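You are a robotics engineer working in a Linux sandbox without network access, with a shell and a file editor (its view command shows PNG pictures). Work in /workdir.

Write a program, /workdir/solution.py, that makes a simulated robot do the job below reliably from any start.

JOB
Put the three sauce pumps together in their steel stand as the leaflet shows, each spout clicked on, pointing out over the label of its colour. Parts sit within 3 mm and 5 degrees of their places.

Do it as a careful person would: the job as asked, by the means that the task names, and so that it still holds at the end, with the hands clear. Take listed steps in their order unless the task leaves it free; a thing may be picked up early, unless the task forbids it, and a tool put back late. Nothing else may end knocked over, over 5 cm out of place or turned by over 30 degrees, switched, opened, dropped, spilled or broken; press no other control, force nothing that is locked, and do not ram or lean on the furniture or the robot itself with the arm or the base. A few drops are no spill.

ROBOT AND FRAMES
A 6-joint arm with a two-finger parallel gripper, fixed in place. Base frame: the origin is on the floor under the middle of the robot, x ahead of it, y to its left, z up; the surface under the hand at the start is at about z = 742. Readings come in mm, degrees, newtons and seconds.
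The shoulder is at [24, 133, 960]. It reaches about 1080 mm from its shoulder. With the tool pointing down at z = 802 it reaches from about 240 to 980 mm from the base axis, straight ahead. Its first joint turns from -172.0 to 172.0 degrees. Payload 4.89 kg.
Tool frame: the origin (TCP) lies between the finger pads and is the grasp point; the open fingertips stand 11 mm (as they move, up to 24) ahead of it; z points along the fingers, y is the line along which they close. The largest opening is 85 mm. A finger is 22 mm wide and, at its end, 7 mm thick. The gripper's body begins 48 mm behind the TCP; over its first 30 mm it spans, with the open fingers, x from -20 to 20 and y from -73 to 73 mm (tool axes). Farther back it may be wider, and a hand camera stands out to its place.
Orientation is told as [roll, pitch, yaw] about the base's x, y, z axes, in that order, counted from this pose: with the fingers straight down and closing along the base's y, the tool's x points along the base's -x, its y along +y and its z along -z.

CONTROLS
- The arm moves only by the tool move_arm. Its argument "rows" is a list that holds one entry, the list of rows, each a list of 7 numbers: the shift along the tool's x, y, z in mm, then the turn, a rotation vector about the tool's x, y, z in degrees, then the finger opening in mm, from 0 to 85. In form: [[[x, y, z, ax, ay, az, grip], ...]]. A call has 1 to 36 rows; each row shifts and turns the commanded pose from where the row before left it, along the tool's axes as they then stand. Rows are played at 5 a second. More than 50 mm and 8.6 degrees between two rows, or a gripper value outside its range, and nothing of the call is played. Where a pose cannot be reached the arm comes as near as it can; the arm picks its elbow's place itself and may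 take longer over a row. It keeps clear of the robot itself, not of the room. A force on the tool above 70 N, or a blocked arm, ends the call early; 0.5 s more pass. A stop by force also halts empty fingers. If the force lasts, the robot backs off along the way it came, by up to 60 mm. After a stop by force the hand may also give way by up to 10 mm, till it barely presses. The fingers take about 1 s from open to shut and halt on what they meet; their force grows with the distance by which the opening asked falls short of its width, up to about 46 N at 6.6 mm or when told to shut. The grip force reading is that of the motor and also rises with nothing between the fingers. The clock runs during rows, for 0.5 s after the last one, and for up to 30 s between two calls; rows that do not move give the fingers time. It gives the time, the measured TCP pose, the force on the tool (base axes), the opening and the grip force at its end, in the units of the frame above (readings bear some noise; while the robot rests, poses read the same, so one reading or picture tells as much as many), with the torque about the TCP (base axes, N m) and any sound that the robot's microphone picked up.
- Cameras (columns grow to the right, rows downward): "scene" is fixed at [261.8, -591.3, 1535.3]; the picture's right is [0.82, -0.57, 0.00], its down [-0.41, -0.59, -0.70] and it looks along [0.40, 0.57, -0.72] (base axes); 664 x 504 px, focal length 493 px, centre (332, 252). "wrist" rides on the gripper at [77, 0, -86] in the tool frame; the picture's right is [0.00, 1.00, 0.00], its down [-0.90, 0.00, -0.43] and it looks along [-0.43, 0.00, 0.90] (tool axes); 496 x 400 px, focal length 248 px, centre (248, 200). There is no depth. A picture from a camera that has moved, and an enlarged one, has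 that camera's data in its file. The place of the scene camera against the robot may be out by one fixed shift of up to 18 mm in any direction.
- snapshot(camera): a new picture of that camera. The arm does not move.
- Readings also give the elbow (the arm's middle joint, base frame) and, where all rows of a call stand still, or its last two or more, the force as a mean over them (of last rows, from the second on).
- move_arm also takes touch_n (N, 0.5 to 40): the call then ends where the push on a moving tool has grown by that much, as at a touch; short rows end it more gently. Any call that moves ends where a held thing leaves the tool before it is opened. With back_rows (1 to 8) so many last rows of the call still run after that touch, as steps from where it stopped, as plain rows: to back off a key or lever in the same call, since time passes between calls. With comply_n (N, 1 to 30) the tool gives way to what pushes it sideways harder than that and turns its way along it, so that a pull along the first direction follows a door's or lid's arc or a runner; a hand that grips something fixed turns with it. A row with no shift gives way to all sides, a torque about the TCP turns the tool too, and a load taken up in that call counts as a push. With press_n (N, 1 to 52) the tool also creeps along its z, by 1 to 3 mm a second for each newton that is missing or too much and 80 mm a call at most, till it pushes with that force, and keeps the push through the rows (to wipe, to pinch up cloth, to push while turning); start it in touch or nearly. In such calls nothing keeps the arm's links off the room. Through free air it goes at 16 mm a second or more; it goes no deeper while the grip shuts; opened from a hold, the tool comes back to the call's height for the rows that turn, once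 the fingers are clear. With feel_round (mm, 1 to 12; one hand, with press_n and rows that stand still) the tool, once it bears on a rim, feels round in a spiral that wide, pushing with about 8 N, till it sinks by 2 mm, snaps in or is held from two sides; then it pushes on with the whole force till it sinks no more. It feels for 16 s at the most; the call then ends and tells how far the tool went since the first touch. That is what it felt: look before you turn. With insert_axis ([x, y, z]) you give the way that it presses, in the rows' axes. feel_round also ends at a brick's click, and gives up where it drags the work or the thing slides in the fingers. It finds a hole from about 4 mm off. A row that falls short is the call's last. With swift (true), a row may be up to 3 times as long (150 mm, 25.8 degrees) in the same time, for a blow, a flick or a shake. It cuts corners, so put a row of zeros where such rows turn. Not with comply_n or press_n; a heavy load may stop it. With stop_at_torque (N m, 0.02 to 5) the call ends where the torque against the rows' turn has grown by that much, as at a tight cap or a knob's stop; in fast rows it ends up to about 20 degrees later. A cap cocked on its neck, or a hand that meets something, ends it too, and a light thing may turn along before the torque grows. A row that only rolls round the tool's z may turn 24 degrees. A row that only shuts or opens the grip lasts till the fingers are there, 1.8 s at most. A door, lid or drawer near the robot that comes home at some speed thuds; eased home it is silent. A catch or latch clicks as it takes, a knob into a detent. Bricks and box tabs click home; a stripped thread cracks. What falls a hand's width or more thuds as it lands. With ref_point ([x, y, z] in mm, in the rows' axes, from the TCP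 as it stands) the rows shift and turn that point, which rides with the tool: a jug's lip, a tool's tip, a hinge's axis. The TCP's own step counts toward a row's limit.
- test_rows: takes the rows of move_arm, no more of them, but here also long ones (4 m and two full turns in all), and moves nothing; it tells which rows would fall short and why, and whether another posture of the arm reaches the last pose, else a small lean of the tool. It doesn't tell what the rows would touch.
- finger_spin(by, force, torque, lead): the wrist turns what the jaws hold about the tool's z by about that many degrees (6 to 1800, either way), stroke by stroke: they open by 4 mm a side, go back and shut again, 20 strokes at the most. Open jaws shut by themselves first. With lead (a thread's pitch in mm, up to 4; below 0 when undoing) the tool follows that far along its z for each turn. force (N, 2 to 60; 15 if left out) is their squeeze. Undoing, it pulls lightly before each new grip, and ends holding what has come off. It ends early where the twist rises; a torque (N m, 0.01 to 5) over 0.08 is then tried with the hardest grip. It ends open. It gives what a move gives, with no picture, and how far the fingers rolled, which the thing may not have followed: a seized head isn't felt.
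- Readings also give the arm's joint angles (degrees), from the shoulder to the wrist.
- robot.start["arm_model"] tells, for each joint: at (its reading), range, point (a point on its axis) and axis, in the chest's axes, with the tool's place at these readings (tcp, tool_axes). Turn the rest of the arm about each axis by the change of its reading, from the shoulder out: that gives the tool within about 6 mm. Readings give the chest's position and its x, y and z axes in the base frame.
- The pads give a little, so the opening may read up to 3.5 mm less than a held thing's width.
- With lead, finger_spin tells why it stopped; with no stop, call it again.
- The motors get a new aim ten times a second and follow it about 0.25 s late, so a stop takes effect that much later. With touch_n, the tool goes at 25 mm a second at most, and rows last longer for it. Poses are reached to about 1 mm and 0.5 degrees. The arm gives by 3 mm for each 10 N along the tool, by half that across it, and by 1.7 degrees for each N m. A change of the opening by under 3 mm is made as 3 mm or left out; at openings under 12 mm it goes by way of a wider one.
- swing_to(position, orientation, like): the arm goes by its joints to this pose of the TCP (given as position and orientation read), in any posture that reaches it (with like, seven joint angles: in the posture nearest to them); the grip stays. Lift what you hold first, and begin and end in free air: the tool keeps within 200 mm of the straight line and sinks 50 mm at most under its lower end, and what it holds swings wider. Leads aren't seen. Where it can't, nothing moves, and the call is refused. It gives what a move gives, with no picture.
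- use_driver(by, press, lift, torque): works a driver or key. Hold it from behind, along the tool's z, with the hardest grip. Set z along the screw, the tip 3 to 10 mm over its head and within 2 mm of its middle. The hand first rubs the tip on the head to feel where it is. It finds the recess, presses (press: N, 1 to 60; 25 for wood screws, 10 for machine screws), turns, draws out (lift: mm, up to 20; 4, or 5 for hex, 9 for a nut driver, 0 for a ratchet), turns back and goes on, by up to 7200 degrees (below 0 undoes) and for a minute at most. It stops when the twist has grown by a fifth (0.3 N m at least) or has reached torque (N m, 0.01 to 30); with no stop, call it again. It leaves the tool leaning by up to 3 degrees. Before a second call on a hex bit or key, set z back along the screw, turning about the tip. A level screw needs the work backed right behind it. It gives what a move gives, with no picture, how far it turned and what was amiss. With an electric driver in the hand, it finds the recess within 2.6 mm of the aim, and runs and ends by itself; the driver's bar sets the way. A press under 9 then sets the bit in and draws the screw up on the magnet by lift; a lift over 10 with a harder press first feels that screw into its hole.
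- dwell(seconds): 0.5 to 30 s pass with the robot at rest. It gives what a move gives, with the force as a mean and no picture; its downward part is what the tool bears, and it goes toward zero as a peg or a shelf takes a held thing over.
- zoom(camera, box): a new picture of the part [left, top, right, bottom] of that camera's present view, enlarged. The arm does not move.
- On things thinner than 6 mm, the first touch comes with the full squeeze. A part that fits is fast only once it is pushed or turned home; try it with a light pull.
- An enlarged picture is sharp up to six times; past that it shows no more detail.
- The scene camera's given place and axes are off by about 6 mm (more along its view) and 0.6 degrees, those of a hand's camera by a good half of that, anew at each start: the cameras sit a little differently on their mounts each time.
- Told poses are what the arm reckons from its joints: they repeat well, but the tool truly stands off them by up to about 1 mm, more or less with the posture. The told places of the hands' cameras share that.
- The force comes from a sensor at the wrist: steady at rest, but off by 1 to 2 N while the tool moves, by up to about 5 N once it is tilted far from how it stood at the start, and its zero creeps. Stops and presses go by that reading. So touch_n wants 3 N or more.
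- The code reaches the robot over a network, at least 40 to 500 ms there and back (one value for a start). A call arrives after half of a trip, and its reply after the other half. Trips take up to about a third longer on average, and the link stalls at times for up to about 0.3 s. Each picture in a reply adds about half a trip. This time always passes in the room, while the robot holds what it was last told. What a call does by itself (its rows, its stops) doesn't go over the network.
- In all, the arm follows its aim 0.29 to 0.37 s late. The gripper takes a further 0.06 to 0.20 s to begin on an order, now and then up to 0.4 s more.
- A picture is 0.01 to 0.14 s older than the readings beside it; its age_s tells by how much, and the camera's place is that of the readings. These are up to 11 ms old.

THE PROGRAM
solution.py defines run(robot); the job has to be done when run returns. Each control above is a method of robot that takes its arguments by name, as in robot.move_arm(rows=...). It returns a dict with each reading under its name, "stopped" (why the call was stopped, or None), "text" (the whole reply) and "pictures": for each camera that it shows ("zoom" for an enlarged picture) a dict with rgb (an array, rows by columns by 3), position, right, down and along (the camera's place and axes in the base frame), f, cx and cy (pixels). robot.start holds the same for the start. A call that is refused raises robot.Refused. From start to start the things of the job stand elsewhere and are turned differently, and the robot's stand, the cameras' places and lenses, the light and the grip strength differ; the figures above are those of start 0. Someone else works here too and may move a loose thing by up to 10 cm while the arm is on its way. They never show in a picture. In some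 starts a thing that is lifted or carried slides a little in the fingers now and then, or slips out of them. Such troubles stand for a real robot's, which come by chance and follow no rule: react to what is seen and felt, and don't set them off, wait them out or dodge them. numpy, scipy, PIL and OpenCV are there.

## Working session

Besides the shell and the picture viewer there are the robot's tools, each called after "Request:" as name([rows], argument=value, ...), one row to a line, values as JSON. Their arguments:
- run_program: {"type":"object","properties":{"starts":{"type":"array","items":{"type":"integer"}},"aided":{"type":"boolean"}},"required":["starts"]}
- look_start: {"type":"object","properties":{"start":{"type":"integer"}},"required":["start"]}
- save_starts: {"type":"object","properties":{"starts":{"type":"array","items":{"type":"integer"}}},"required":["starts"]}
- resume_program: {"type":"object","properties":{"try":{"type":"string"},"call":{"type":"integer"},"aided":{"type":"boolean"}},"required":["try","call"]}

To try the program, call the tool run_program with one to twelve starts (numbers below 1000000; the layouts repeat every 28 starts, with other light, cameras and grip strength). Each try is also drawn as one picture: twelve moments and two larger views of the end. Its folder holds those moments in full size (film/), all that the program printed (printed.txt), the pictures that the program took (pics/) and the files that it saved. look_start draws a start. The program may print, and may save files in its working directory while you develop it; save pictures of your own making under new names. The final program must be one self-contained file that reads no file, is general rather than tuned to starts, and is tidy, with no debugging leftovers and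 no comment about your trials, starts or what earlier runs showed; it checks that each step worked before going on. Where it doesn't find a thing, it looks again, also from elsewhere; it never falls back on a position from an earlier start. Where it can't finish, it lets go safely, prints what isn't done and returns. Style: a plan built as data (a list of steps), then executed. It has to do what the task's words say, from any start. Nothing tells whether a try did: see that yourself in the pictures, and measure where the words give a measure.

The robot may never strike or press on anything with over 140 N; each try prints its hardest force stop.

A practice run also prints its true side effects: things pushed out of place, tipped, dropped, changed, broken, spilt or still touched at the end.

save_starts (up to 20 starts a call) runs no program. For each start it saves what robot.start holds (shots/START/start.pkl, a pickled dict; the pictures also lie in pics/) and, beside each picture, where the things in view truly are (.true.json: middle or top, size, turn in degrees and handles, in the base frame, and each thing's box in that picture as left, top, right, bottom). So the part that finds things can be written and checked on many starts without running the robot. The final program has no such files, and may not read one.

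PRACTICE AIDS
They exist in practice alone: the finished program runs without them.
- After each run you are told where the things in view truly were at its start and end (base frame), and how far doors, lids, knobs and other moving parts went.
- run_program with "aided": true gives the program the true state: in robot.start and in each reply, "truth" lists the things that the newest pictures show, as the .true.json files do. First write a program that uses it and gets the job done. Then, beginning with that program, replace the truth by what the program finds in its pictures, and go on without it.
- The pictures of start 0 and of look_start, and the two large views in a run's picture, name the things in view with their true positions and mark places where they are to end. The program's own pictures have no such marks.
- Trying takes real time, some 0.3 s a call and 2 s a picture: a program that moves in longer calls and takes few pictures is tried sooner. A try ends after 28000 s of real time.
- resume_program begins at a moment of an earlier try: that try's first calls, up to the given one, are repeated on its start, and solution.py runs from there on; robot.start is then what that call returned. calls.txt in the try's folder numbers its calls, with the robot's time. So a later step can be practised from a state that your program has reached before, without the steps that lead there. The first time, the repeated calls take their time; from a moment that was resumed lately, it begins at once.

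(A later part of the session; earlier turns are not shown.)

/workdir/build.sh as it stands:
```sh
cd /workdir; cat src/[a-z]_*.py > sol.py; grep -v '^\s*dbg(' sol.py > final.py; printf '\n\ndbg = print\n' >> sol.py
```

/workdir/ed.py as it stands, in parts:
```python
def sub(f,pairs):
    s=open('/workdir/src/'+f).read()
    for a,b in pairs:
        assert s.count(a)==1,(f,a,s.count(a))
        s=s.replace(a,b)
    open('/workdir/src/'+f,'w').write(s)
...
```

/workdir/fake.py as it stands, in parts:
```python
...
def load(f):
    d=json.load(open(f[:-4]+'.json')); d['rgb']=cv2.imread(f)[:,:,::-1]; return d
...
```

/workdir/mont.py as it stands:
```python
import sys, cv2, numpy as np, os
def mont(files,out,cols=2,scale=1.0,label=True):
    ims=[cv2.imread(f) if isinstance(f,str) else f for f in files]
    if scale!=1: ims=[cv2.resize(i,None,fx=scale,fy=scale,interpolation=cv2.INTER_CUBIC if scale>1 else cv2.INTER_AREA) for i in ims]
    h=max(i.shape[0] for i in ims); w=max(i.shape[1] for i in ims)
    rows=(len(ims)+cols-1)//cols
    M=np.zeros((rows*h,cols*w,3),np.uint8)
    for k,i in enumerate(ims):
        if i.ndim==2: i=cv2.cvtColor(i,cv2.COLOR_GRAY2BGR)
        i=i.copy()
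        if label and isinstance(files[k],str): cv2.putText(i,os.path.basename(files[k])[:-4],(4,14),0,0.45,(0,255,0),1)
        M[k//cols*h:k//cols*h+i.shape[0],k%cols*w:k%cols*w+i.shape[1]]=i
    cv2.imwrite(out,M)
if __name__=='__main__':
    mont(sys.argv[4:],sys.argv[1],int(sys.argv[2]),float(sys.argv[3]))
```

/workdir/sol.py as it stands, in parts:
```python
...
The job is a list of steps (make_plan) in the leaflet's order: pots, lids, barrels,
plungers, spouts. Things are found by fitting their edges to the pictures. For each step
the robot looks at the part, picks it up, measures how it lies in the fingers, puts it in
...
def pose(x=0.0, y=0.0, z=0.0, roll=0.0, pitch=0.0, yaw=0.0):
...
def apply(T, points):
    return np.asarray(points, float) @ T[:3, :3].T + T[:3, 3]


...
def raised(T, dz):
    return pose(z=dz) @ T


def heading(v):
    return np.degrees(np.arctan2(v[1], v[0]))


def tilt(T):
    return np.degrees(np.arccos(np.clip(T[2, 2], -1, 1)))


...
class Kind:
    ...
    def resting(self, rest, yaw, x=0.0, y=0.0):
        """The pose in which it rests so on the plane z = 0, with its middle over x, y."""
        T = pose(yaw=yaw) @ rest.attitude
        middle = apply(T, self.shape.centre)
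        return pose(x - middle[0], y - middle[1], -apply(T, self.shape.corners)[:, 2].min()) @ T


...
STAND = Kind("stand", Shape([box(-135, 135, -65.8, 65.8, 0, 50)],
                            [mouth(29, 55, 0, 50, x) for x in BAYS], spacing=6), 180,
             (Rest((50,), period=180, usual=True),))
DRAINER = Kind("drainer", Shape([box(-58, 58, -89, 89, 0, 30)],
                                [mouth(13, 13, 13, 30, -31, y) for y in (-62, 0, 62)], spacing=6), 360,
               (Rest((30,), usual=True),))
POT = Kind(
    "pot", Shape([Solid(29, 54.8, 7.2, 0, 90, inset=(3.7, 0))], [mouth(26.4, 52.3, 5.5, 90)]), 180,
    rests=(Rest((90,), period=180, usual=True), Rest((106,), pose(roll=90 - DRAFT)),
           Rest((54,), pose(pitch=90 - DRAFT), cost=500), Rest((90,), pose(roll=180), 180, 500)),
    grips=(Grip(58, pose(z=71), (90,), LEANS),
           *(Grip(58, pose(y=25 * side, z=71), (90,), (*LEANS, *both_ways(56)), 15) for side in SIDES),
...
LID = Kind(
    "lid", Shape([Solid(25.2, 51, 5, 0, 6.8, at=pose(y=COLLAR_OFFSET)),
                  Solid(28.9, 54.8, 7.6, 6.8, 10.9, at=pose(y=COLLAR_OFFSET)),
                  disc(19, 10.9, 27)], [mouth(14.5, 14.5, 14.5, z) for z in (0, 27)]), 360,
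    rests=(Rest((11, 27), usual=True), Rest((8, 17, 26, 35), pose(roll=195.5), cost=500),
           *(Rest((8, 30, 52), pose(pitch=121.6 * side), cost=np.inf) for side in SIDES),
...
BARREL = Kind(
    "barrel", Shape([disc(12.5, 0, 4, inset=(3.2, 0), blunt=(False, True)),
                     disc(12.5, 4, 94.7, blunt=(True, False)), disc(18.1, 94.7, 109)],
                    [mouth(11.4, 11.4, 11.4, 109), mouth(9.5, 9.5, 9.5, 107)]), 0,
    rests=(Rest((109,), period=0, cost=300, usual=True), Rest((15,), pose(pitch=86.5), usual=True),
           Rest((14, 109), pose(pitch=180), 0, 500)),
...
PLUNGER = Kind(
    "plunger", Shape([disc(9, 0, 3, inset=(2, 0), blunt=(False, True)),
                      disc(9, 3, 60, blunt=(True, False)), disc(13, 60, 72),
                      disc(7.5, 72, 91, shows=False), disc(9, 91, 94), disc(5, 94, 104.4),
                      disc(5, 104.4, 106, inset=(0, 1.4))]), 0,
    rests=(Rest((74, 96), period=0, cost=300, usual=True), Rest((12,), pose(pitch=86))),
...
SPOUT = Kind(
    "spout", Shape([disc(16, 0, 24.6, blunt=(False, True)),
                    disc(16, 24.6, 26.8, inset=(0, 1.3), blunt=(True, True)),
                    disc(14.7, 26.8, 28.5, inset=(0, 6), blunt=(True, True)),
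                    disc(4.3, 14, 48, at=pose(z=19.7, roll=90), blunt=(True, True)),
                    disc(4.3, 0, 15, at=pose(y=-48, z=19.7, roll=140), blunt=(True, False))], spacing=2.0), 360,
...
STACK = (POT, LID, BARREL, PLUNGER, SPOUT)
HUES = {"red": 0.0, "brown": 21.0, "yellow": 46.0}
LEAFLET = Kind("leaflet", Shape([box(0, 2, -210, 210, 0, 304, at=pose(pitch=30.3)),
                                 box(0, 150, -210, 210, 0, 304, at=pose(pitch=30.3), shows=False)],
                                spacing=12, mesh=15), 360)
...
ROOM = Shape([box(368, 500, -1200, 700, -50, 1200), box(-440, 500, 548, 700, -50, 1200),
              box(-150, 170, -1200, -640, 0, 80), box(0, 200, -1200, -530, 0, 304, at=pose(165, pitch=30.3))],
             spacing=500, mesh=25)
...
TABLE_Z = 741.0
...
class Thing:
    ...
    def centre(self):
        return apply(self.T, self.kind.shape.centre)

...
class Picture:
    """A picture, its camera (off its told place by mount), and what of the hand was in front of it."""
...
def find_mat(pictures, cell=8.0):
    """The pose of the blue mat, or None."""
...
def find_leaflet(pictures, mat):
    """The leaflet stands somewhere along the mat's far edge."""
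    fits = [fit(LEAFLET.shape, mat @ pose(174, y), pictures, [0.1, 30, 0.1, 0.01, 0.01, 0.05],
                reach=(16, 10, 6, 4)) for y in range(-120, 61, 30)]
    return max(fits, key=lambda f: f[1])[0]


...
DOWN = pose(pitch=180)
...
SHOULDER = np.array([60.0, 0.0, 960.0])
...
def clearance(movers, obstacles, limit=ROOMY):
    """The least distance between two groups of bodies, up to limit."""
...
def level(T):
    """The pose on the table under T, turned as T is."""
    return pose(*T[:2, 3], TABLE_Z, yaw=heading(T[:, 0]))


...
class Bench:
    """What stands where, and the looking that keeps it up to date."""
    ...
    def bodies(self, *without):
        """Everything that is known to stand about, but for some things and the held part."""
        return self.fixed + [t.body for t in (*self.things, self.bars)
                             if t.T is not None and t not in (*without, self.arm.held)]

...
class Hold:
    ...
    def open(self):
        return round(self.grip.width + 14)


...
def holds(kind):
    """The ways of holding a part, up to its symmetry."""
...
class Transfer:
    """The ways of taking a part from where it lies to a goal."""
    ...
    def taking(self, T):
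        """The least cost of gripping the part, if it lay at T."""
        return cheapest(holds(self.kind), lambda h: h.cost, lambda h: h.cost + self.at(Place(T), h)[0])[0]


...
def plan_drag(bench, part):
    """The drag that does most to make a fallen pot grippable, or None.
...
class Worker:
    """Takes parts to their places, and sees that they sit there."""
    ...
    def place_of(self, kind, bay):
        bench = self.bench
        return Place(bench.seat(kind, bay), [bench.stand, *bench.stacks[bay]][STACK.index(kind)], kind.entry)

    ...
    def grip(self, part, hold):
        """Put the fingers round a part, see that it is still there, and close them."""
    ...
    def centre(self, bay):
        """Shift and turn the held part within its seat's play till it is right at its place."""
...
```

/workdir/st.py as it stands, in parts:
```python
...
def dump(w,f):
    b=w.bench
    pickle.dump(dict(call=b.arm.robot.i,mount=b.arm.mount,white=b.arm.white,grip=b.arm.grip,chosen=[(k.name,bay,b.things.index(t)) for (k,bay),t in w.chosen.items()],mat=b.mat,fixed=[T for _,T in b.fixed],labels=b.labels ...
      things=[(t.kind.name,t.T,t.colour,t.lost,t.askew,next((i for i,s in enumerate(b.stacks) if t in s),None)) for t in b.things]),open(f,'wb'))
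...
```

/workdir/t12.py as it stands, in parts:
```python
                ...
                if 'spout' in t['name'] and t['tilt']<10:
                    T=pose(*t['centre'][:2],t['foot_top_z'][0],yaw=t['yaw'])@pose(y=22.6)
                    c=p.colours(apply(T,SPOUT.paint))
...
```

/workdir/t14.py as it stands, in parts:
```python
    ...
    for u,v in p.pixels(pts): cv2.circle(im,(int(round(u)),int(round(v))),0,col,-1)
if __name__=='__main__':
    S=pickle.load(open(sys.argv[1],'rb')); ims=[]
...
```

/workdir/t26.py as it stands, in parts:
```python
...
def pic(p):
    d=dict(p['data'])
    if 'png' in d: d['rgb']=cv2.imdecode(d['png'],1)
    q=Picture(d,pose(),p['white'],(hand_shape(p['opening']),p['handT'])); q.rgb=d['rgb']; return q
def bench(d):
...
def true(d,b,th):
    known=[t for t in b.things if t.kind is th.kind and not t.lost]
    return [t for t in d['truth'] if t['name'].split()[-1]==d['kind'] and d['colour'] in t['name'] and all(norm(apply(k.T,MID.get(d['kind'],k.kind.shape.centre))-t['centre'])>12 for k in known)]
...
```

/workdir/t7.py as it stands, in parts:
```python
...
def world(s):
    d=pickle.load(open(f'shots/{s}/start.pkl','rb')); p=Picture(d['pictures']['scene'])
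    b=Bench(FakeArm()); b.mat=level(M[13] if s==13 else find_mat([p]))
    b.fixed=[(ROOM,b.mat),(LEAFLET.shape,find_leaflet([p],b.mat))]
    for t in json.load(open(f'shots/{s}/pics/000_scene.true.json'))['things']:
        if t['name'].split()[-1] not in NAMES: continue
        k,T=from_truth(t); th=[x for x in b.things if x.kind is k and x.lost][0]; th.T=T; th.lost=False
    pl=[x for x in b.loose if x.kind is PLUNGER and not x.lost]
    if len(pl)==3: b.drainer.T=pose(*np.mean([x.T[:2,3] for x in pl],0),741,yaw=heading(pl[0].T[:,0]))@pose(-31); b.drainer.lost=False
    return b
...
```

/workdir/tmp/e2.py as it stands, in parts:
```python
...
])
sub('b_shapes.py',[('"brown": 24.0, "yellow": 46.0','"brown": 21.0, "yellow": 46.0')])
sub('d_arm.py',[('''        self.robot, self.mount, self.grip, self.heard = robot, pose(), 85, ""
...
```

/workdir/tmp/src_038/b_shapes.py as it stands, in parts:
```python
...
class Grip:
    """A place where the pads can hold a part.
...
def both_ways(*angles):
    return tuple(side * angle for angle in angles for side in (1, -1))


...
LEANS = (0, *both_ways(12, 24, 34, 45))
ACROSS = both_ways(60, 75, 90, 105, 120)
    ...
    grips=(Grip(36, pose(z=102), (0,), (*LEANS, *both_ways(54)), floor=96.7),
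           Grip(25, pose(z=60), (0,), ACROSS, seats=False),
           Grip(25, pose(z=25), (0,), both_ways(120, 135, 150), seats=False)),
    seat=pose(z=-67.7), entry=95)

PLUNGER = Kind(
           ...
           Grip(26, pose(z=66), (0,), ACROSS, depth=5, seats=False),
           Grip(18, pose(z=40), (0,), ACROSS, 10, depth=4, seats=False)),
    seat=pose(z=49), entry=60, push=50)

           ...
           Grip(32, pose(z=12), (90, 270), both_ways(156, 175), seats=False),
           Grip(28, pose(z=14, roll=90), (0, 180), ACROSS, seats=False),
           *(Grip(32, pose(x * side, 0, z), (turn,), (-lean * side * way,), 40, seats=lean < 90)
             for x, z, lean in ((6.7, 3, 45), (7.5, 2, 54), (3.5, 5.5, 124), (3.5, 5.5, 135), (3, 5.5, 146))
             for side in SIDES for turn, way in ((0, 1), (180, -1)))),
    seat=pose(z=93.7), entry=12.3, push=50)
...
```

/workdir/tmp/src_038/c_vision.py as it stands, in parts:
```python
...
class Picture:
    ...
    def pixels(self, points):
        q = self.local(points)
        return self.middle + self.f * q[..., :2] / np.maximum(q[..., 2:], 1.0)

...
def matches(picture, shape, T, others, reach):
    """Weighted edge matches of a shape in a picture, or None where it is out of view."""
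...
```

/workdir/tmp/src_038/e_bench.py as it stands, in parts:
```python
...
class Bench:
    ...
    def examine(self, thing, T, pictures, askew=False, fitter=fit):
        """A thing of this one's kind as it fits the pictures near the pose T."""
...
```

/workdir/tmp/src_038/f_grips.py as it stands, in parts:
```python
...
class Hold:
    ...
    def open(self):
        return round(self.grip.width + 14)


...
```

```bash
cd /workdir && cat > mc.py <<'E'
"""Monte Carlo of dropped parts: python mc.py kind n seed -> how many can't be got at"""
import sys,json,pickle,time,os
from sol import *
import sol
np.set_printoptions(suppress=True,precision=0,linewidth=180)
K={k.name:k for k in (*STACK,STAND,DRAINER)}
class FakeArm: held=None; opening=85; T=pose(450,0,1050)@DOWN
def layout(s):
    f=f'tmp/lay_{s}.pkl'
    if not os.path.exists(f):
        d=pickle.load(open(f'shots/{s}/start.pkl','rb')); p=Picture(d['pictures']['scene']); mat=level(find_mat([p]))
        pickle.dump((mat,find_leaflet([p],mat)),open(f,'wb'))
    return pickle.load(open(f,'rb'))
def world(s,kind):
    b=Bench(FakeArm()); b.mat,lf=layout(s); b.bars.T=b.mat; b.fixed=[(ROOM,b.mat),(LEAFLET.shape,lf)]; b.labels=list(HUES)
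    for t in json.load(open(f'shots/{s}/pics/000_scene.true.json'))['things']:
        k=K.get(t['name'].split()[-1])
        if k is None: continue
        c=np.array(t['centre'],float)
        T=raised(k.resting(k.rests[1],t['yaw'],*c[:2]),TABLE_Z) if t['tilt']>45 else pose(0,0,t['foot_top_z'][0],yaw=t['yaw'])
        T[:2,3]+=c[:2]-apply(T,k.shape.centre)[:2]
        th=[x for x in b.things if x.kind is k and x.lost][0]; th.T=T; th.lost=False
    pl=[x for x in b.loose if x.kind is PLUNGER and not x.lost]
    if len(pl)<3 or b.stand.lost: return None
    b.drainer.T=pose(*np.mean([x.T[:2,3] for x in pl],0),741,yaw=heading(pl[0].T[:,0]))@pose(-31); b.drainer.lost=False
    for k in STACK[:STACK.index(kind)]:
        for bay in range(3): seat(b,[t for t in b.loose if t.kind is k][0],bay)
    return b
def seat(b,t,bay): t.T=b.seat(t.kind,bay); t.lost=False; b.loose.remove(t); b.stacks[bay].append(t)
W={POT:[.1,.15,.7,.05],LID:[.55,.35,.05,.05],BARREL:[0,1,0],PLUNGER:[0,1],SPOUT:[.5,.2,.2,.1]}
def case(kind,seed):
    rng=np.random.default_rng(seed)
    while True:
        s=int(rng.integers(28)); b=world(s,kind)
        if b is None: continue
        n=int(rng.integers(3)); parts=list(rng.permutation([t for t in b.loose if t.kind is kind]))
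        if parts[n].lost: continue
        for bay in range(n): seat(b,parts[bay],bay)
        p=parts[n]; rest=kind.rests[rng.choice(len(W[kind]),p=W[kind])]; bodies=b.bodies(p)
        x=p.centre[:2]+rng.normal(0,45,2); T=raised(kind.resting(rest,rng.uniform(0,360),*x),TABLE_Z)
        gap=lambda T: clearance([(kind.shape,T)],bodies,60)
        if gap(T)<0: continue
        rolls=kind in (BARREL,PLUNGER)
        a=heading(T[:,2])+90*rng.choice([1,-1]) if rolls else rng.uniform(0,360); d=np.array([np.cos(np.radians(a)),np.sin(np.radians(a)),0]); left=rng.uniform(0,220 if rolls or kind is SPOUT else 100)
        while left>0 and gap(T)>0.7:
            step=min(left,max(gap(T)-.3,.3)); T=pose(*d*step)@T; left-=step
        if left>0 and rng.random()<.6:
            for _ in range(60):
                c=apply(T,kind.shape.centre); U=pose(*c+d*1.5,yaw=rng.normal(0,3))@pose(*-c)@T
                if gap(U)>0: T=U
        there=apply(inv(b.mat),apply(T,kind.shape.centre))[:2]
        if there[0]<-400: continue
        p.T=T
        return s,b,p,n,gap(T)
def worker(b):
    w=Worker.__new__(Worker); w.bench=b; w.arm=b.arm; w.chosen={}; return w
def nearest(b,p):
    o=[(clearance([p.body],[t.body],150),t.kind.name) for t in (*b.things,b.bars) if t is not p and t.T is not None]+[(clearance([p.body],[f],150),n) for f,n in zip(b.fixed,('room','leaflet'))]
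    return [(n,round(g)) for g,n in sorted(o)[:3] if g<100]
if __name__=='__main__':
    kind=K[sys.argv[1]]; seeds=range(*map(int,sys.argv[2].split(':'))) if ':' in sys.argv[2] else map(int,sys.argv[2:]); bad=[]; N=0
    for seed in seeds:
        s,b,p,bay,g=case(kind,seed); w=worker(b); N+=1
        tr=Transfer(b,p,w.place_of(kind,bay))
        if tr.taking(p.T)<np.inf: continue
        blockers=[]
        for t in [t for t in b.loose if t is not p and not t.lost and clearance([t.body],[p.body],200)<200]:
            T,t.T=t.T,None
            if tr.taking(p.T)<np.inf: blockers.append(t.kind.name)
            t.T=T
        d=kind is POT and tilt(p.T)>45 and plan_drag(b,p) is not None
        if not blockers and not d: bad.append(seed)
        print(seed,'lay',s,'mat',apply(inv(b.mat),p.centre)[:2],'r',round(norm((p.centre-SHOULDER)[:2])),'tilt',round(tilt(p.T)),nearest(b,p),'aside',blockers,'drag' if d else '',flush=True)
    print(kind.name,len(bad),'of',N,bad)
E
(time python mc.py barrel 0:100 > tmp/mc_b.txt) 2>&1 | grep real & python mc.py plunger 0:100 > tmp/mc_p.txt; wait; cat tmp/mc_b.txt tmp/mc_p.txt
```

```text
real	0m56.109s
0 lay 14 mat [ 118. -373.] r 817 tilt 86 [('drainer', 7), ('bars', 10), ('plunger', 16)] aside [] 
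1 lay 22 mat [ 239. -273.] r 930 tilt 86 [('leaflet', 0), ('spout', 21), ('drainer', 44)] aside [] 
6 lay 24 mat [ 164. -121.] r 843 tilt 86 [('leaflet', 0), ('barrel', 73), ('drainer', 77)] aside [] 
11 lay 3 mat [-117. -250.] r 564 tilt 86 [('spout', 0), ('drainer', 14), ('spout', 16)] aside ['spout'] 
15 lay 26 mat [ 164. -196.] r 792 tilt 86 [('leaflet', 0), ('drainer', 21), ('plunger', 81)] aside [] 
17 lay 15 mat [ 325. -418.] r 1037 tilt 86 [('room', 1), ('leaflet', 65)] aside [] 
23 lay 12 mat [113. -93.] r 745 tilt 86 [('spout', 0), ('leaflet', 7), ('stand', 42)] aside ['spout'] 
24 lay 10 mat [35. 73.] r 711 tilt 86 [('stand', 0), ('pot', 18), ('pot', 23)] aside [] 
25 lay 4 mat [ 181. -409.] r 981 tilt 86 [('bars', 2), ('drainer', 20), ('plunger', 32)] aside [] 
26 lay 26 mat [ 27. -32.] r 641 tilt 86 [('stand', 0), ('pot', 14), ('pot', 15)] aside [] 
27 lay 15 mat [ 166. -422.] r 899 tilt 86 [('bars', 0), ('drainer', 9), ('spout', 24)] aside [] 
35 lay 2 mat [ 253. -271.] r 932 tilt 86 [('leaflet', 0), ('spout', 11), ('room', 56)] aside [] 
38 lay 15 mat [ 335. -467.] r 1069 tilt 86 [('room', 1)] aside [] 
44 lay 0 mat [ 231. -403.] r 875 tilt 86 [('barrel', 0), ('bars', 25), ('drainer', 43)] aside ['barrel'] 
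45 lay 25 mat [ 35. -61.] r 699 tilt 86 [('stand', 1), ('pot', 9), ('pot', 15)] aside [] 
46 lay 14 mat [ 275. -513.] r 1020 tilt 86 [('room', 0), ('bars', 67)] aside [] 
48 lay 16 mat [ 190. -270.] r 904 tilt 86 [('leaflet', 0), ('drainer', 8), ('spout', 19)] aside [] 
51 lay 10 mat [164.  58.] r 838 tilt 86 [('leaflet', 0), ('pot', 75), ('lid', 82)] aside [] 
52 lay 27 mat [ 101. -130.] r 663 tilt 86 [('barrel', 7), ('leaflet', 15), ('stand', 26)] aside ['barrel'] 
55 lay 26 mat [ 28. -41.] r 643 tilt 86 [('stand', 0), ('pot', 9), ('pot', 18)] aside [] 
56 lay 10 mat [ 164. -142.] r 846 tilt 86 [('leaflet', 0), ('spout', 20), ('pot', 69)] aside [] 
58 lay 6 mat [ -17. -248.] r 676 tilt 86 [('drainer', 0), ('spout', 8), ('spout', 21)] aside [] 
61 lay 11 mat [  62. -249.] r 690 tilt 86 [('drainer', 0), ('spout', 15), ('stand', 30)] aside [] 
64 lay 21 mat [ 304. -479.] r 1080 tilt 86 [('room', 0), ('bars', 75)] aside [] 
65 lay 4 mat [ 167. -471.] r 998 tilt 86 [('bars', 0), ('room', 4), ('drainer', 49)] aside [] 
68 lay 3 mat [ 293. -357.] r 983 tilt 86 [('leaflet', 45), ('room', 51), ('plunger', 84)] aside [] 
70 lay 4 mat [ 240. -327.] r 1001 tilt 86 [('leaflet', 0), ('room', 70), ('plunger', 71)] aside [] 
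72 lay 11 mat [ 322. -411.] r 994 tilt 86 [('room', 14), ('leaflet', 88)] aside [] 
74 lay 5 mat [  89. -232.] r 678 tilt 86 [('drainer', 0), ('spout', 18), ('spout', 24)] aside [] 
76 lay 15 mat [ 237. -307.] r 912 tilt 86 [('leaflet', 0), ('spout', 18), ('plunger', 45)] aside [] 
78 lay 20 mat [ 321. -299.] r 1101 tilt 86 [('room', 1), ('leaflet', 9), ('plunger', 79)] aside [] 
79 lay 25 mat [ 36. -10.] r 698 tilt 86 [('stand', 0), ('pot', 14), ('pot', 16)] aside [] 
80 lay 8 mat [  37. -154.] r 760 tilt 86 [('stand', 0), ('pot', 16), ('pot', 16)] aside [] 
82 lay 20 mat [ 181. -399.] r 1012 tilt 86 [('bars', 1), ('drainer', 7), ('plunger', 26)] aside [] 
83 lay 20 mat [ 162. -319.] r 960 tilt 86 [('drainer', 0), ('bars', 21), ('plunger', 23)] aside [] 
85 lay 19 mat [165.  11.] r 829 tilt 86 [('leaflet', 0), ('spout', 11), ('stand', 68)] aside [] 
87 lay 17 mat [ 330. -432.] r 939 tilt 86 [('room', 0), ('leaflet', 95)] aside [] 
89 lay 24 mat [-138.   40.] r 522 tilt 86 [('stand', 0), ('pot', 17), ('pot', 19)] aside [] 
90 lay 18 mat [ 50. -72.] r 725 tilt 86 [('stand', 0), ('pot', 15), ('pot', 16)] aside [] 
91 lay 20 mat [ -87. -181.] r 677 tilt 86 [('spout', 0), ('drainer', 11), ('spout', 11)] aside ['spout'] 
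92 lay 9 mat [-28. -65.] r 643 tilt 86 [('stand', 1), ('pot', 10), ('pot', 16)] aside [] 
96 lay 23 mat [-101. -328.] r 587 tilt 86 [('spout', 0), ('spout', 14), ('bars', 15)] aside ['spout'] 
97 lay 11 mat [ 289. -276.] r 913 tilt 86 [('leaflet', 0), ('spout', 22), ('room', 24)] aside [] 
99 lay 26 mat [-152.   18.] r 468 tilt 86 [('stand', 6), ('pot', 11), ('pot', 29)] aside [] 
barrel 38 of 100 [0, 1, 6, 15, 17, 24, 25, 26, 27, 35, 38, 45, 46, 48, 51, 55, 56, 58, 61, 64, 65, 68, 70, 72, 74, 76, 78, 79, 80, 82, 83, 85, 87, 89, 90, 92, 97, 99]
0 lay 21 mat [ 110. -387.] r 865 tilt 86 [('bars', 0), ('spout', 27), ('drainer', 28)] aside [] 
1 lay 19 mat [ 101. -344.] r 864 tilt 86 [('drainer', 0), ('bars', 31)] aside [] 
2 lay 21 mat [  85. -340.] r 822 tilt 86 [('drainer', 0), ('spout', 16), ('bars', 30)] aside [] 
5 lay 18 mat [ 159. -325.] r 892 tilt 86 [('drainer', 0), ('leaflet', 9), ('bars', 22)] aside [] 
6 lay 22 mat [ -68. -329.] r 657 tilt 86 [('drainer', 0), ('plunger', 11), ('spout', 16)] aside [] 
7 lay 19 mat [  24. -341.] r 794 tilt 86 [('drainer', 0), ('spout', 14), ('spout', 23)] aside [] 
8 lay 12 mat [ -66. -304.] r 659 tilt 86 [('drainer', 0), ('spout', 12), ('bars', 41)] aside [] 
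12 lay 25 mat [ 144. -311.] r 862 tilt 86 [('drainer', 0), ('leaflet', 34), ('bars', 50)] aside [] 
13 lay 26 mat [ 166. -227.] r 800 tilt 86 [('leaflet', 0), ('drainer', 13), ('plunger', 82)] aside [] 
14 lay 4 mat [-119. -283.] r 657 tilt 86 [('spout', 2), ('spout', 12), ('spout', 19)] aside ['spout'] 
15 lay 11 mat [ 150. -373.] r 824 tilt 86 [('drainer', 1), ('bars', 1), ('spout', 26)] aside [] 
16 lay 13 mat [ -17. -300.] r 707 tilt 86 [('drainer', 0), ('spout', 9), ('spout', 10)] aside [] 
18 lay 25 mat [ 294. -437.] r 1049 tilt 86 [('room', 36), ('bars', 80)] aside [] 
20 lay 20 mat [ -97. -343.] r 743 tilt 86 [('spout', 1), ('bars', 6), ('spout', 13)] aside ['spout'] 
21 lay 26 mat [ 206. -275.] r 850 tilt 86 [('leaflet', 0), ('drainer', 16), ('room', 96)] aside [] 
24 lay 21 mat [   1. -385.] r 769 tilt 86 [('bars', 0), ('spout', 14), ('drainer', 33)] aside [] 
26 lay 10 mat [ -56. -311.] r 685 tilt 86 [('drainer', 1), ('spout', 19), ('bars', 36)] aside [] 
27 lay 20 mat [-106. -327.] r 727 tilt 86 [('spout', 0), ('spout', 12), ('spout', 13)] aside ['spout'] 
28 lay 4 mat [ 103. -231.] r 841 tilt 86 [('drainer', 1), ('spout', 15), ('leaflet', 18)] aside [] 
29 lay 11 mat [ 141. -344.] r 802 tilt 86 [('drainer', 0), ('bars', 5), ('spout', 22)] aside [] 
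30 lay 24 mat [ 270. -360.] r 1017 tilt 86 [('leaflet', 64), ('room', 67), ('drainer', 72)] aside [] 
31 lay 1 mat [-125. -298.] r 687 tilt 86 [('spout', 1), ('drainer', 19), ('bars', 42)] aside ['spout'] 
32 lay 3 mat [ 110. -386.] r 829 tilt 86 [('bars', 0), ('spout', 25), ('drainer', 25)] aside [] 
33 lay 2 mat [-137. -319.] r 569 tilt 86 [('spout', 0), ('bars', 25), ('drainer', 31)] aside ['spout'] 
35 lay 24 mat [ 354. -464.] r 1139 tilt 86 [('room', 1)] aside [] 
36 lay 21 mat [-107. -280.] r 623 tilt 86 [('spout', 0), ('spout', 15), ('drainer', 21)] aside ['spout'] 
39 lay 19 mat [  31. -386.] r 824 tilt 86 [('bars', 0), ('spout', 15), ('drainer', 26)] aside [] 
43 lay 6 mat [ 108. -268.] r 802 tilt 86 [('drainer', 0), ('leaflet', 45), ('bars', 65)] aside [] 
49 lay 11 mat [ -65. -306.] r 604 tilt 86 [('drainer', 0), ('spout', 14), ('bars', 40)] aside [] 
50 lay 4 mat [  -2. -369.] r 801 tilt 86 [('drainer', 0), ('plunger', 14), ('bars', 15)] aside [] 
51 lay 17 mat [ 137. -350.] r 730 tilt 86 [('drainer', 0), ('bars', 33), ('leaflet', 74)] aside [] 
52 lay 9 mat [ 217. -230.] r 913 tilt 86 [('leaflet', 0), ('drainer', 26), ('plunger', 82)] aside [] 
53 lay 2 mat [ -62. -246.] r 618 tilt 86 [('drainer', 0), ('spout', 12), ('spout', 17)] aside [] 
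55 lay 26 mat [ 163. -412.] r 857 tilt 86 [('bars', 0), ('drainer', 18), ('room', 64)] aside [] 
59 lay 21 mat [   8. -387.] r 776 tilt 86 [('bars', 0), ('spout', 15), ('drainer', 34)] aside [] 
60 lay 16 mat [ -32. -367.] r 736 tilt 86 [('drainer', 0), ('spout', 10), ('bars', 18)] aside [] 
61 lay 11 mat [ 175. -277.] r 806 tilt 86 [('leaflet', 0), ('spout', 14), ('drainer', 21)] aside [] 
63 lay 4 mat [-170. -329.] r 637 tilt 86 [('spout', 0), ('spout', 4), ('bars', 32)] aside ['spout'] 
64 lay 23 mat [ 165. -393.] r 843 tilt 86 [('drainer', 0), ('bars', 7), ('leaflet', 48)] aside [] 
65 lay 14 mat [-100. -314.] r 596 tilt 86 [('spout', 0), ('spout', 12), ('drainer', 16)] aside ['spout'] 
66 lay 20 mat [ 160. -397.] r 992 tilt 86 [('bars', 0), ('drainer', 1), ('plunger', 62)] aside [] 
67 lay 13 mat [ 123. -387.] r 871 tilt 86 [('bars', 0), ('plunger', 82), ('drainer', 87)] aside [] 
68 lay 13 mat [  43. -306.] r 759 tilt 86 [('drainer', 0), ('spout', 16), ('spout', 18)] aside [] 
69 lay 3 mat [ -13. -387.] r 723 tilt 86 [('bars', 0), ('spout', 14), ('drainer', 21)] aside [] 
70 lay 0 mat [ 147. -291.] r 757 tilt 86 [('drainer', 1), ('leaflet', 13), ('bars', 54)] aside [] 
73 lay 19 mat [ 146. -389.] r 925 tilt 86 [('bars', 0), ('drainer', 22), ('plunger', 61)] aside [] 
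74 lay 15 mat [ 210. -304.] r 886 tilt 86 [('leaflet', 0), ('spout', 15), ('drainer', 22)] aside [] 
75 lay 16 mat [-123. -315.] r 631 tilt 86 [('spout', 1), ('spout', 9), ('drainer', 12)] aside ['spout'] 
78 lay 27 mat [ 325. -330.] r 923 tilt 86 [('leaflet', 24), ('room', 30)] aside [] 
79 lay 19 mat [ 264. -257.] r 979 tilt 86 [('leaflet', 1), ('spout', 27), ('room', 82)] aside [] 
80 lay 10 mat [ 243. -478.] r 1028 tilt 86 [('spout', 15), ('room', 30), ('bars', 39)] aside [] 
81 lay 16 mat [ -71. -316.] r 677 tilt 86 [('drainer', 0), ('spout', 4), ('spout', 19)] aside [] 
82 lay 14 mat [ 133. -329.] r 813 tilt 86 [('drainer', 0), ('bars', 18), ('spout', 21)] aside [] 
83 lay 21 mat [  91. -384.] r 847 tilt 86 [('bars', 0), ('spout', 24), ('drainer', 33)] aside [] 
84 lay 13 mat [ 139. -269.] r 818 tilt 86 [('drainer', 0), ('bars', 63), ('leaflet', 68)] aside [] 
85 lay 10 mat [ 249. -381.] r 993 tilt 86 [('spout', 0), ('bars', 49), ('drainer', 56)] aside ['spout'] 
86 lay 1 mat [ -81. -306.] r 724 tilt 86 [('drainer', 0), ('spout', 10), ('bars', 39)] aside [] 
87 lay 14 mat [ 274. -296.] r 934 tilt 86 [('leaflet', 10), ('room', 41), ('drainer', 85)] aside [] 
88 lay 3 mat [ 166. -237.] r 824 tilt 86 [('leaflet', 0), ('drainer', 14), ('plunger', 79)] aside [] 
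90 lay 19 mat [ -49. -335.] r 729 tilt 86 [('drainer', 1), ('spout', 8), ('spout', 14)] aside [] 
96 lay 13 mat [-111. -284.] r 625 tilt 86 [('spout', 0), ('spout', 3), ('drainer', 22)] aside ['spout'] 
98 lay 24 mat [ 164. -417.] r 949 tilt 86 [('bars', 0), ('drainer', 15), ('room', 58)] aside [] 
99 lay 26 mat [ -51. -255.] r 599 tilt 86 [('drainer', 1), ('spout', 9), ('spout', 24)] aside [] 
plunger 52 of 100 [0, 1, 2, 5, 6, 7, 8, 12, 13, 15, 16, 18, 21, 24, 26, 28, 29, 30, 32, 35, 39, 43, 49, 50, 51, 52, 53, 55, 59, 60, 61, 64, 66, 67, 68, 69, 70, 73, 74, 78, 79, 80, 81, 82, 83, 84, 86, 87, 88, 90, 98, 99]
```

```bash
cd /workdir && python - <<'E'
from ed import *
sub('b_shapes.py',[("""           Grip(25, pose(z=60), (0,), ACROSS, seats=False),
           Grip(25, pose(z=25), (0,), both_ways(120, 135, 150), seats=False)),
""","""           Grip(25, pose(z=60), (0,), ACROSS, seats=False),
           Grip(25, pose(z=20), (0,), both_ways(45, 67, 90, 112, 135, 150), 15, depth=5, seats=False),
           Grip(14.3, pose(16, 0, 101.85, roll=90, yaw=90), (0, 180), (0,), 80, depth=2.5, seats=False)),
"""),
("""           Grip(18, pose(z=40), (0,), ACROSS, 10, depth=4, seats=False)),
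""","""           Grip(18, pose(z=40), (0,), ACROSS, 10, depth=4, seats=False),
           Grip(18, pose(z=15), (0,), both_ways(45, 67, 90, 112, 135), 20, depth=4, seats=False),
           Grip(10, pose(z=100), (0,), both_ways(45, 67, 90, 112), 40, depth=4, seats=False),
           Grip(12, pose(12, 0, 66, roll=90, yaw=90), (0, 180), (0,), 80, depth=2.3, seats=False)),
""")])
E
sh build.sh; python -c "
from sol import *
for k in STACK: print(k.name,[sum(h.grip is g for h in holds(k)) for g in k.grips])"
python mc.py barrel 0:100 > tmp/mc_b.txt & python mc.py plunger 0:100 > tmp/mc_p.txt; wait; grep -v "aside \['" tmp/mc_b.txt tmp/mc_p.txt -h
```

```text
pot [9, 10, 10, 8, 8, 14, 14, 1, 1, 1, 1, 1, 1, 1, 1]
lid [18, 216, 16, 20]
barrel [11, 10, 12, 2]
plunger [9, 6, 10, 10, 10, 8, 0]
spout [9, 36, 45, 18, 8, 20, 1, 1, 1, 1, 1, 1, 1, 1, 1, 1, 1, 1, 1, 1, 1, 1, 1, 1, 1, 1]
17 lay 15 mat [ 325. -418.] r 1037 tilt 86 [('room', 1), ('leaflet', 65)] aside [] 
25 lay 4 mat [ 181. -409.] r 981 tilt 86 [('bars', 2), ('drainer', 20), ('plunger', 32)] aside [] 
35 lay 2 mat [ 253. -271.] r 932 tilt 86 [('leaflet', 0), ('spout', 11), ('room', 56)] aside [] 
38 lay 15 mat [ 335. -467.] r 1069 tilt 86 [('room', 1)] aside [] 
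46 lay 14 mat [ 275. -513.] r 1020 tilt 86 [('room', 0), ('bars', 67)] aside [] 
64 lay 21 mat [ 304. -479.] r 1080 tilt 86 [('room', 0), ('bars', 75)] aside [] 
70 lay 4 mat [ 240. -327.] r 1001 tilt 86 [('leaflet', 0), ('room', 70), ('plunger', 71)] aside [] 
76 lay 15 mat [ 237. -307.] r 912 tilt 86 [('leaflet', 0), ('spout', 18), ('plunger', 45)] aside [] 
78 lay 20 mat [ 321. -299.] r 1101 tilt 86 [('room', 1), ('leaflet', 9), ('plunger', 79)] aside [] 
82 lay 20 mat [ 181. -399.] r 1012 tilt 86 [('bars', 1), ('drainer', 7), ('plunger', 26)] aside [] 
97 lay 11 mat [ 289. -276.] r 913 tilt 86 [('leaflet', 0), ('spout', 22), ('room', 24)] aside [] 
barrel 11 of 100 [17, 25, 35, 38, 46, 64, 70, 76, 78, 82, 97]
0 lay 21 mat [ 110. -387.] r 865 tilt 86 [('bars', 0), ('spout', 27), ('drainer', 28)] aside [] 
1 lay 19 mat [ 101. -344.] r 864 tilt 86 [('drainer', 0), ('bars', 31)] aside [] 
2 lay 21 mat [  85. -340.] r 822 tilt 86 [('drainer', 0), ('spout', 16), ('bars', 30)] aside [] 
5 lay 18 mat [ 159. -325.] r 892 tilt 86 [('drainer', 0), ('leaflet', 9), ('bars', 22)] aside [] 
6 lay 22 mat [ -68. -329.] r 657 tilt 86 [('drainer', 0), ('plunger', 11), ('spout', 16)] aside [] 
7 lay 19 mat [  24. -341.] r 794 tilt 86 [('drainer', 0), ('spout', 14), ('spout', 23)] aside [] 
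8 lay 12 mat [ -66. -304.] r 659 tilt 86 [('drainer', 0), ('spout', 12), ('bars', 41)] aside [] 
15 lay 11 mat [ 150. -373.] r 824 tilt 86 [('drainer', 1), ('bars', 1), ('spout', 26)] aside [] 
16 lay 13 mat [ -17. -300.] r 707 tilt 86 [('drainer', 0), ('spout', 9), ('spout', 10)] aside [] 
18 lay 25 mat [ 294. -437.] r 1049 tilt 86 [('room', 36), ('bars', 80)] aside [] 
21 lay 26 mat [ 206. -275.] r 850 tilt 86 [('leaflet', 0), ('drainer', 16), ('room', 96)] aside [] 
24 lay 21 mat [   1. -385.] r 769 tilt 86 [('bars', 0), ('spout', 14), ('drainer', 33)] aside [] 
26 lay 10 mat [ -56. -311.] r 685 tilt 86 [('drainer', 1), ('spout', 19), ('bars', 36)] aside [] 
29 lay 11 mat [ 141. -344.] r 802 tilt 86 [('drainer', 0), ('bars', 5), ('spout', 22)] aside [] 
32 lay 3 mat [ 110. -386.] r 829 tilt 86 [('bars', 0), ('spout', 25), ('drainer', 25)] aside [] 
35 lay 24 mat [ 354. -464.] r 1139 tilt 86 [('room', 1)] aside [] 
39 lay 19 mat [  31. -386.] r 824 tilt 86 [('bars', 0), ('spout', 15), ('drainer', 26)] aside [] 
49 lay 11 mat [ -65. -306.] r 604 tilt 86 [('drainer', 0), ('spout', 14), ('bars', 40)] aside [] 
50 lay 4 mat [  -2. -369.] r 801 tilt 86 [('drainer', 0), ('plunger', 14), ('bars', 15)] aside [] 
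59 lay 21 mat [   8. -387.] r 776 tilt 86 [('bars', 0), ('spout', 15), ('drainer', 34)] aside [] 
60 lay 16 mat [ -32. -367.] r 736 tilt 86 [('drainer', 0), ('spout', 10), ('bars', 18)] aside [] 
64 lay 23 mat [ 165. -393.] r 843 tilt 86 [('drainer', 0), ('bars', 7), ('leaflet', 48)] aside [] 
66 lay 20 mat [ 160. -397.] r 992 tilt 86 [('bars', 0), ('drainer', 1), ('plunger', 62)] aside [] 
68 lay 13 mat [  43. -306.] r 759 tilt 86 [('drainer', 0), ('spout', 16), ('spout', 18)] aside [] 
69 lay 3 mat [ -13. -387.] r 723 tilt 86 [('bars', 0), ('spout', 14), ('drainer', 21)] aside [] 
70 lay 0 mat [ 147. -291.] r 757 tilt 86 [('drainer', 1), ('leaflet', 13), ('bars', 54)] aside [] 
74 lay 15 mat [ 210. -304.] r 886 tilt 86 [('leaflet', 0), ('spout', 15), ('drainer', 22)] aside [] 
78 lay 27 mat [ 325. -330.] r 923 tilt 86 [('leaflet', 24), ('room', 30)] aside [] 
79 lay 19 mat [ 264. -257.] r 979 tilt 86 [('leaflet', 1), ('spout', 27), ('room', 82)] aside [] 
81 lay 16 mat [ -71. -316.] r 677 tilt 86 [('drainer', 0), ('spout', 4), ('spout', 19)] aside [] 
83 lay 21 mat [  91. -384.] r 847 tilt 86 [('bars', 0), ('spout', 24), ('drainer', 33)] aside [] 
87 lay 14 mat [ 274. -296.] r 934 tilt 86 [('leaflet', 10), ('room', 41), ('drainer', 85)] aside [] 
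98 lay 24 mat [ 164. -417.] r 949 tilt 86 [('bars', 0), ('drainer', 15), ('room', 58)] aside [] 
plunger 33 of 100 [0, 1, 2, 5, 6, 7, 8, 15, 16, 18, 21, 24, 26, 29, 32, 35, 39, 49, 50, 59, 60, 64, 66, 68, 69, 70, 74, 78, 79, 81, 83, 87, 98]
```

```bash
cd /workdir && python - <<'E'
from ed import *
sub('b_shapes.py',[("80, depth=2.3, seats=False","80, depth=2, seats=False")])
E
sh build.sh; (python mc.py plunger 0:100 > tmp/mc_p.txt; python mc.py lid 0:100 > tmp/mc_l.txt; python mc.py spout 0:100 > tmp/mc_s.txt) & timeout 560 python mc.py pot 0:60 > tmp/mc_o.txt; wait; grep -v "aside \['\|drag" tmp/mc_[plso].txt -h; grep -c "aside \['" tmp/mc_[plso].txt; grep -c drag tmp/mc_o.txt
```

```text
2 lay 23 mat [-275.  492.] r 533 tilt 165 [('room', 21)] aside [] 
7 lay 26 mat [-183.   84.] r 452 tilt 165 [('stand', 1), ('pot', 25), ('lid', 48)] aside [] 
lid 2 of 100 [2, 7]
pot 0 of 60 []
1 lay 19 mat [ 101. -344.] r 864 tilt 86 [('drainer', 0), ('bars', 31)] aside [] 
35 lay 24 mat [ 354. -464.] r 1139 tilt 86 [('room', 1)] aside [] 
64 lay 23 mat [ 165. -393.] r 843 tilt 86 [('drainer', 0), ('bars', 7), ('leaflet', 48)] aside [] 
66 lay 20 mat [ 160. -397.] r 992 tilt 86 [('bars', 0), ('drainer', 1), ('plunger', 62)] aside [] 
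79 lay 19 mat [ 264. -257.] r 979 tilt 86 [('leaflet', 1), ('spout', 27), ('room', 82)] aside [] 
87 lay 14 mat [ 274. -296.] r 934 tilt 86 [('leaflet', 10), ('room', 41), ('drainer', 85)] aside [] 
98 lay 24 mat [ 164. -417.] r 949 tilt 86 [('bars', 0), ('drainer', 15), ('room', 58)] aside [] 
plunger 7 of 100 [1, 35, 64, 66, 79, 87, 98]
7 lay 26 mat [ -85. -315.] r 592 tilt 90 [('drainer', 2), ('spout', 23), ('bars', 36)] aside [] 
16 lay 15 mat [-125.  -79.] r 497 tilt 0 [('stand', 0), ('pot', 4), ('pot', 10)] aside [] 
24 lay 10 mat [ 308. -473.] r 1084 tilt 90 [('room', 21), ('bars', 27), ('drainer', 81)] aside [] 
25 lay 14 mat [ -71. -339.] r 633 tilt 0 [('drainer', 1), ('bars', 12), ('spout', 17)] aside [] 
34 lay 1 mat [ 145. -125.] r 818 tilt 90 [('leaflet', 1), ('drainer', 42), ('stand', 77)] aside [] 
35 lay 2 mat [-103.   64.] r 588 tilt 174 [('stand', 1), ('pot', 5), ('pot', 19)] aside [] 
36 lay 10 mat [ 148. -330.] r 880 tilt 90 [('drainer', 0), ('bars', 11), ('leaflet', 42)] aside [] 
38 lay 6 mat [ -96. -332.] r 624 tilt 90 [('drainer', 4), ('bars', 18), ('spout', 19)] aside [] 
45 lay 25 mat [-144. -388.] r 643 tilt 90 [('bars', 0), ('spout', 22), ('drainer', 24)] aside [] 
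46 lay 21 mat [ -70. -248.] r 643 tilt 90 [('drainer', 0), ('spout', 23), ('stand', 47)] aside [] 
47 lay 2 mat [-205. -226.] r 475 tilt 0 [('stand', 2), ('pot', 5), ('pot', 17)] aside [] 
50 lay 21 mat [-121. -172.] r 567 tilt 90 [('stand', 0), ('pot', 11), ('barrel', 28)] aside [] 
51 lay 10 mat [-109. -179.] r 588 tilt 0 [('pot', 4), ('stand', 5), ('pot', 12)] aside [] 
55 lay 26 mat [-120. -388.] r 599 tilt 0 [('bars', 1), ('drainer', 27)] aside [] 
74 lay 9 mat [-113. -364.] r 662 tilt 174 [('bars', 0), ('drainer', 10), ('spout', 11)] aside [] 
75 lay 18 mat [ -70. -324.] r 683 tilt 90 [('drainer', 0), ('spout', 13), ('spout', 21)] aside [] 
84 lay 18 mat [-130. -390.] r 666 tilt 90 [('bars', 1), ('drainer', 33)] aside [] 
90 lay 18 mat [ -74. -386.] r 712 tilt 90 [('bars', 0), ('drainer', 9)] aside [] 
92 lay 12 mat [164. -53.] r 788 tilt 0 [('leaflet', 1), ('pot', 23), ('pot', 26)] aside [] 
spout 19 of 100 [7, 16, 24, 25, 34, 35, 36, 38, 45, 46, 47, 50, 51, 55, 74, 75, 84, 90, 92]
tmp/mc_l.txt:2
tmp/mc_o.txt:1
tmp/mc_p.txt:2
tmp/mc_s.txt:0
24
```

```bash
cd /workdir && python - <<'E'
import json
for t in json.load(open('shots/0/pics/000_scene.true.json'))['things']: print(t['name'],t['size'])
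from sol import *
print(SPOUT.shape.low,SPOUT.shape.high,SPOUT.shape.corners[np.argmin(SPOUT.shape.corners[:,1])])
E
python - <<'E'
from ed import *
sub('b_shapes.py',[("""           Grip(28, pose(z=14, roll=90), (0, 180), ACROSS, seats=False),
""","""           Grip(28, pose(z=14, roll=90), (0, 180), ACROSS, seats=False),
           *(Grip(77, pose(y=-22.5, z=12, pitch=around), (0, 180), LEANS[:7], 80, depth=5, seats=False)
             for around in (0, 90, 180, 270)),
"""),]); sub('f_grips.py',[("        return round(self.grip.width + 14)","        return min(round(self.grip.width + 14), 85)")])
E
sh build.sh;  python mc.py spout 0:100 | grep -v "aside \['"
```

```text
sauce pump stand [270.0, 132.0, 50.0]
sauce pot [58.0, 110.0, 90.0]
pump lid [58.0, 110.0, 27.0]
pump barrel [36.0, 36.0, 109.0]
pump plunger [26.0, 26.0, 106.0]
sauce pot [58.0, 110.0, 90.0]
pump lid [58.0, 110.0, 27.0]
pump barrel [36.0, 36.0, 109.0]
pump plunger [26.0, 26.0, 106.0]
sauce pot [58.0, 110.0, 90.0]
pump lid [58.0, 110.0, 27.0]
pump barrel [36.0, 36.0, 109.0]
pump plunger [26.0, 26.0, 106.0]
red spout [32.0, 77.0, 28.0]
yellow spout [32.0, 77.0, 28.0]
brown spout [32.0, 77.0, 28.0]
[-16.         -60.93580525   0.        ] [16.  16.  28.5] [ 2.63299062e-16 -6.09358053e+01  1.09733201e+01]
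7 lay 26 mat [ -85. -315.] r 592 tilt 90 [('drainer', 2), ('spout', 23), ('bars', 36)] aside [] 
16 lay 15 mat [-125.  -79.] r 497 tilt 0 [('stand', 0), ('pot', 4), ('pot', 10)] aside [] 
24 lay 10 mat [ 308. -473.] r 1084 tilt 90 [('room', 21), ('bars', 27), ('drainer', 81)] aside [] 
34 lay 1 mat [ 145. -125.] r 818 tilt 90 [('leaflet', 1), ('drainer', 42), ('stand', 77)] aside [] 
35 lay 2 mat [-103.   64.] r 588 tilt 174 [('stand', 1), ('pot', 5), ('pot', 19)] aside [] 
36 lay 10 mat [ 148. -330.] r 880 tilt 90 [('drainer', 0), ('bars', 11), ('leaflet', 42)] aside [] 
38 lay 6 mat [ -96. -332.] r 624 tilt 90 [('drainer', 4), ('bars', 18), ('spout', 19)] aside [] 
45 lay 25 mat [-144. -388.] r 643 tilt 90 [('bars', 0), ('spout', 22), ('drainer', 24)] aside [] 
46 lay 21 mat [ -70. -248.] r 643 tilt 90 [('drainer', 0), ('spout', 23), ('stand', 47)] aside [] 
50 lay 21 mat [-121. -172.] r 567 tilt 90 [('stand', 0), ('pot', 11), ('barrel', 28)] aside [] 
74 lay 9 mat [-113. -364.] r 662 tilt 174 [('bars', 0), ('drainer', 10), ('spout', 11)] aside [] 
75 lay 18 mat [ -70. -324.] r 683 tilt 90 [('drainer', 0), ('spout', 13), ('spout', 21)] aside [] 
84 lay 18 mat [-130. -390.] r 666 tilt 90 [('bars', 1), ('drainer', 33)] aside [] 
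90 lay 18 mat [ -74. -386.] r 712 tilt 90 [('bars', 0), ('drainer', 9)] aside [] 
92 lay 12 mat [164. -53.] r 788 tilt 0 [('leaflet', 1), ('pot', 23), ('pot', 26)] aside [] 
spout 15 of 100 [7, 16, 24, 34, 35, 36, 38, 45, 46, 50, 74, 75, 84, 90, 92]
```

```bash
cd /workdir && cat > t30.py <<'E'
from t26 import *
from mont import mont
S=pickle.load(open(sys.argv[1],'rb')); ims=[]
for n in map(int,sys.argv[2:]):
    d=S[n]; b,th=bench(d); P=[pic(p) for p in d['pics']]; kind=th.kind
    tr=min(true(d,b,th),key=lambda t:norm(np.array(t['centre'])-d['near'])); c=np.array(tr['centre'],float)
    r=max((b.examine(th,raised(kind.resting(kind.rests[1],y,*c[:2]),TABLE_Z),P) for y in range(0,360,6)),key=lambda t:t.score)
    print(n,tr['centre'],np.round(r.centre),round(r.score,2),[round(b.examine(th,r.T,[p]).score,2) for p in P])
    for p in P[:3]:
        uv=p.pixels(r.centre); k=4; M=np.array([[k,0,250-k*uv[0]],[0,k,250-k*uv[1]]]); im=cv2.warpAffine(np.ascontiguousarray(p.rgb[...,::-1]),M,(500,500),flags=cv2.INTER_CUBIC)
        m=matches(p,kind.shape,r.T,b.bodies(th,b.drainer),0.8)
        if m:
            for q,s in zip(p.pixels(m[0]),m[4]): cv2.circle(im,tuple(int(round(v)) for v in M@[*q,1]),1,(0,int(255*s),int(255*(1-s))),-1)
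        ims.append(im)
cv2.imwrite('tmp/m.png',np.vstack([np.hstack(ims[i:i+3]) for i in range(0,len(ims),3)]))
E
python t30.py runs/039_start108/cases.pkl 13 17
```

```text
13 [729.0, -263.0, 757.0] [ 729. -262.  757.] 0.47 [np.float64(0.46), np.float64(0.43), np.float64(0.37)]
17 [696.0, 208.0, 757.0] [696. 208. 757.] 0.51 [np.float64(0.52), np.float64(0.57), np.float64(0.39)]
```

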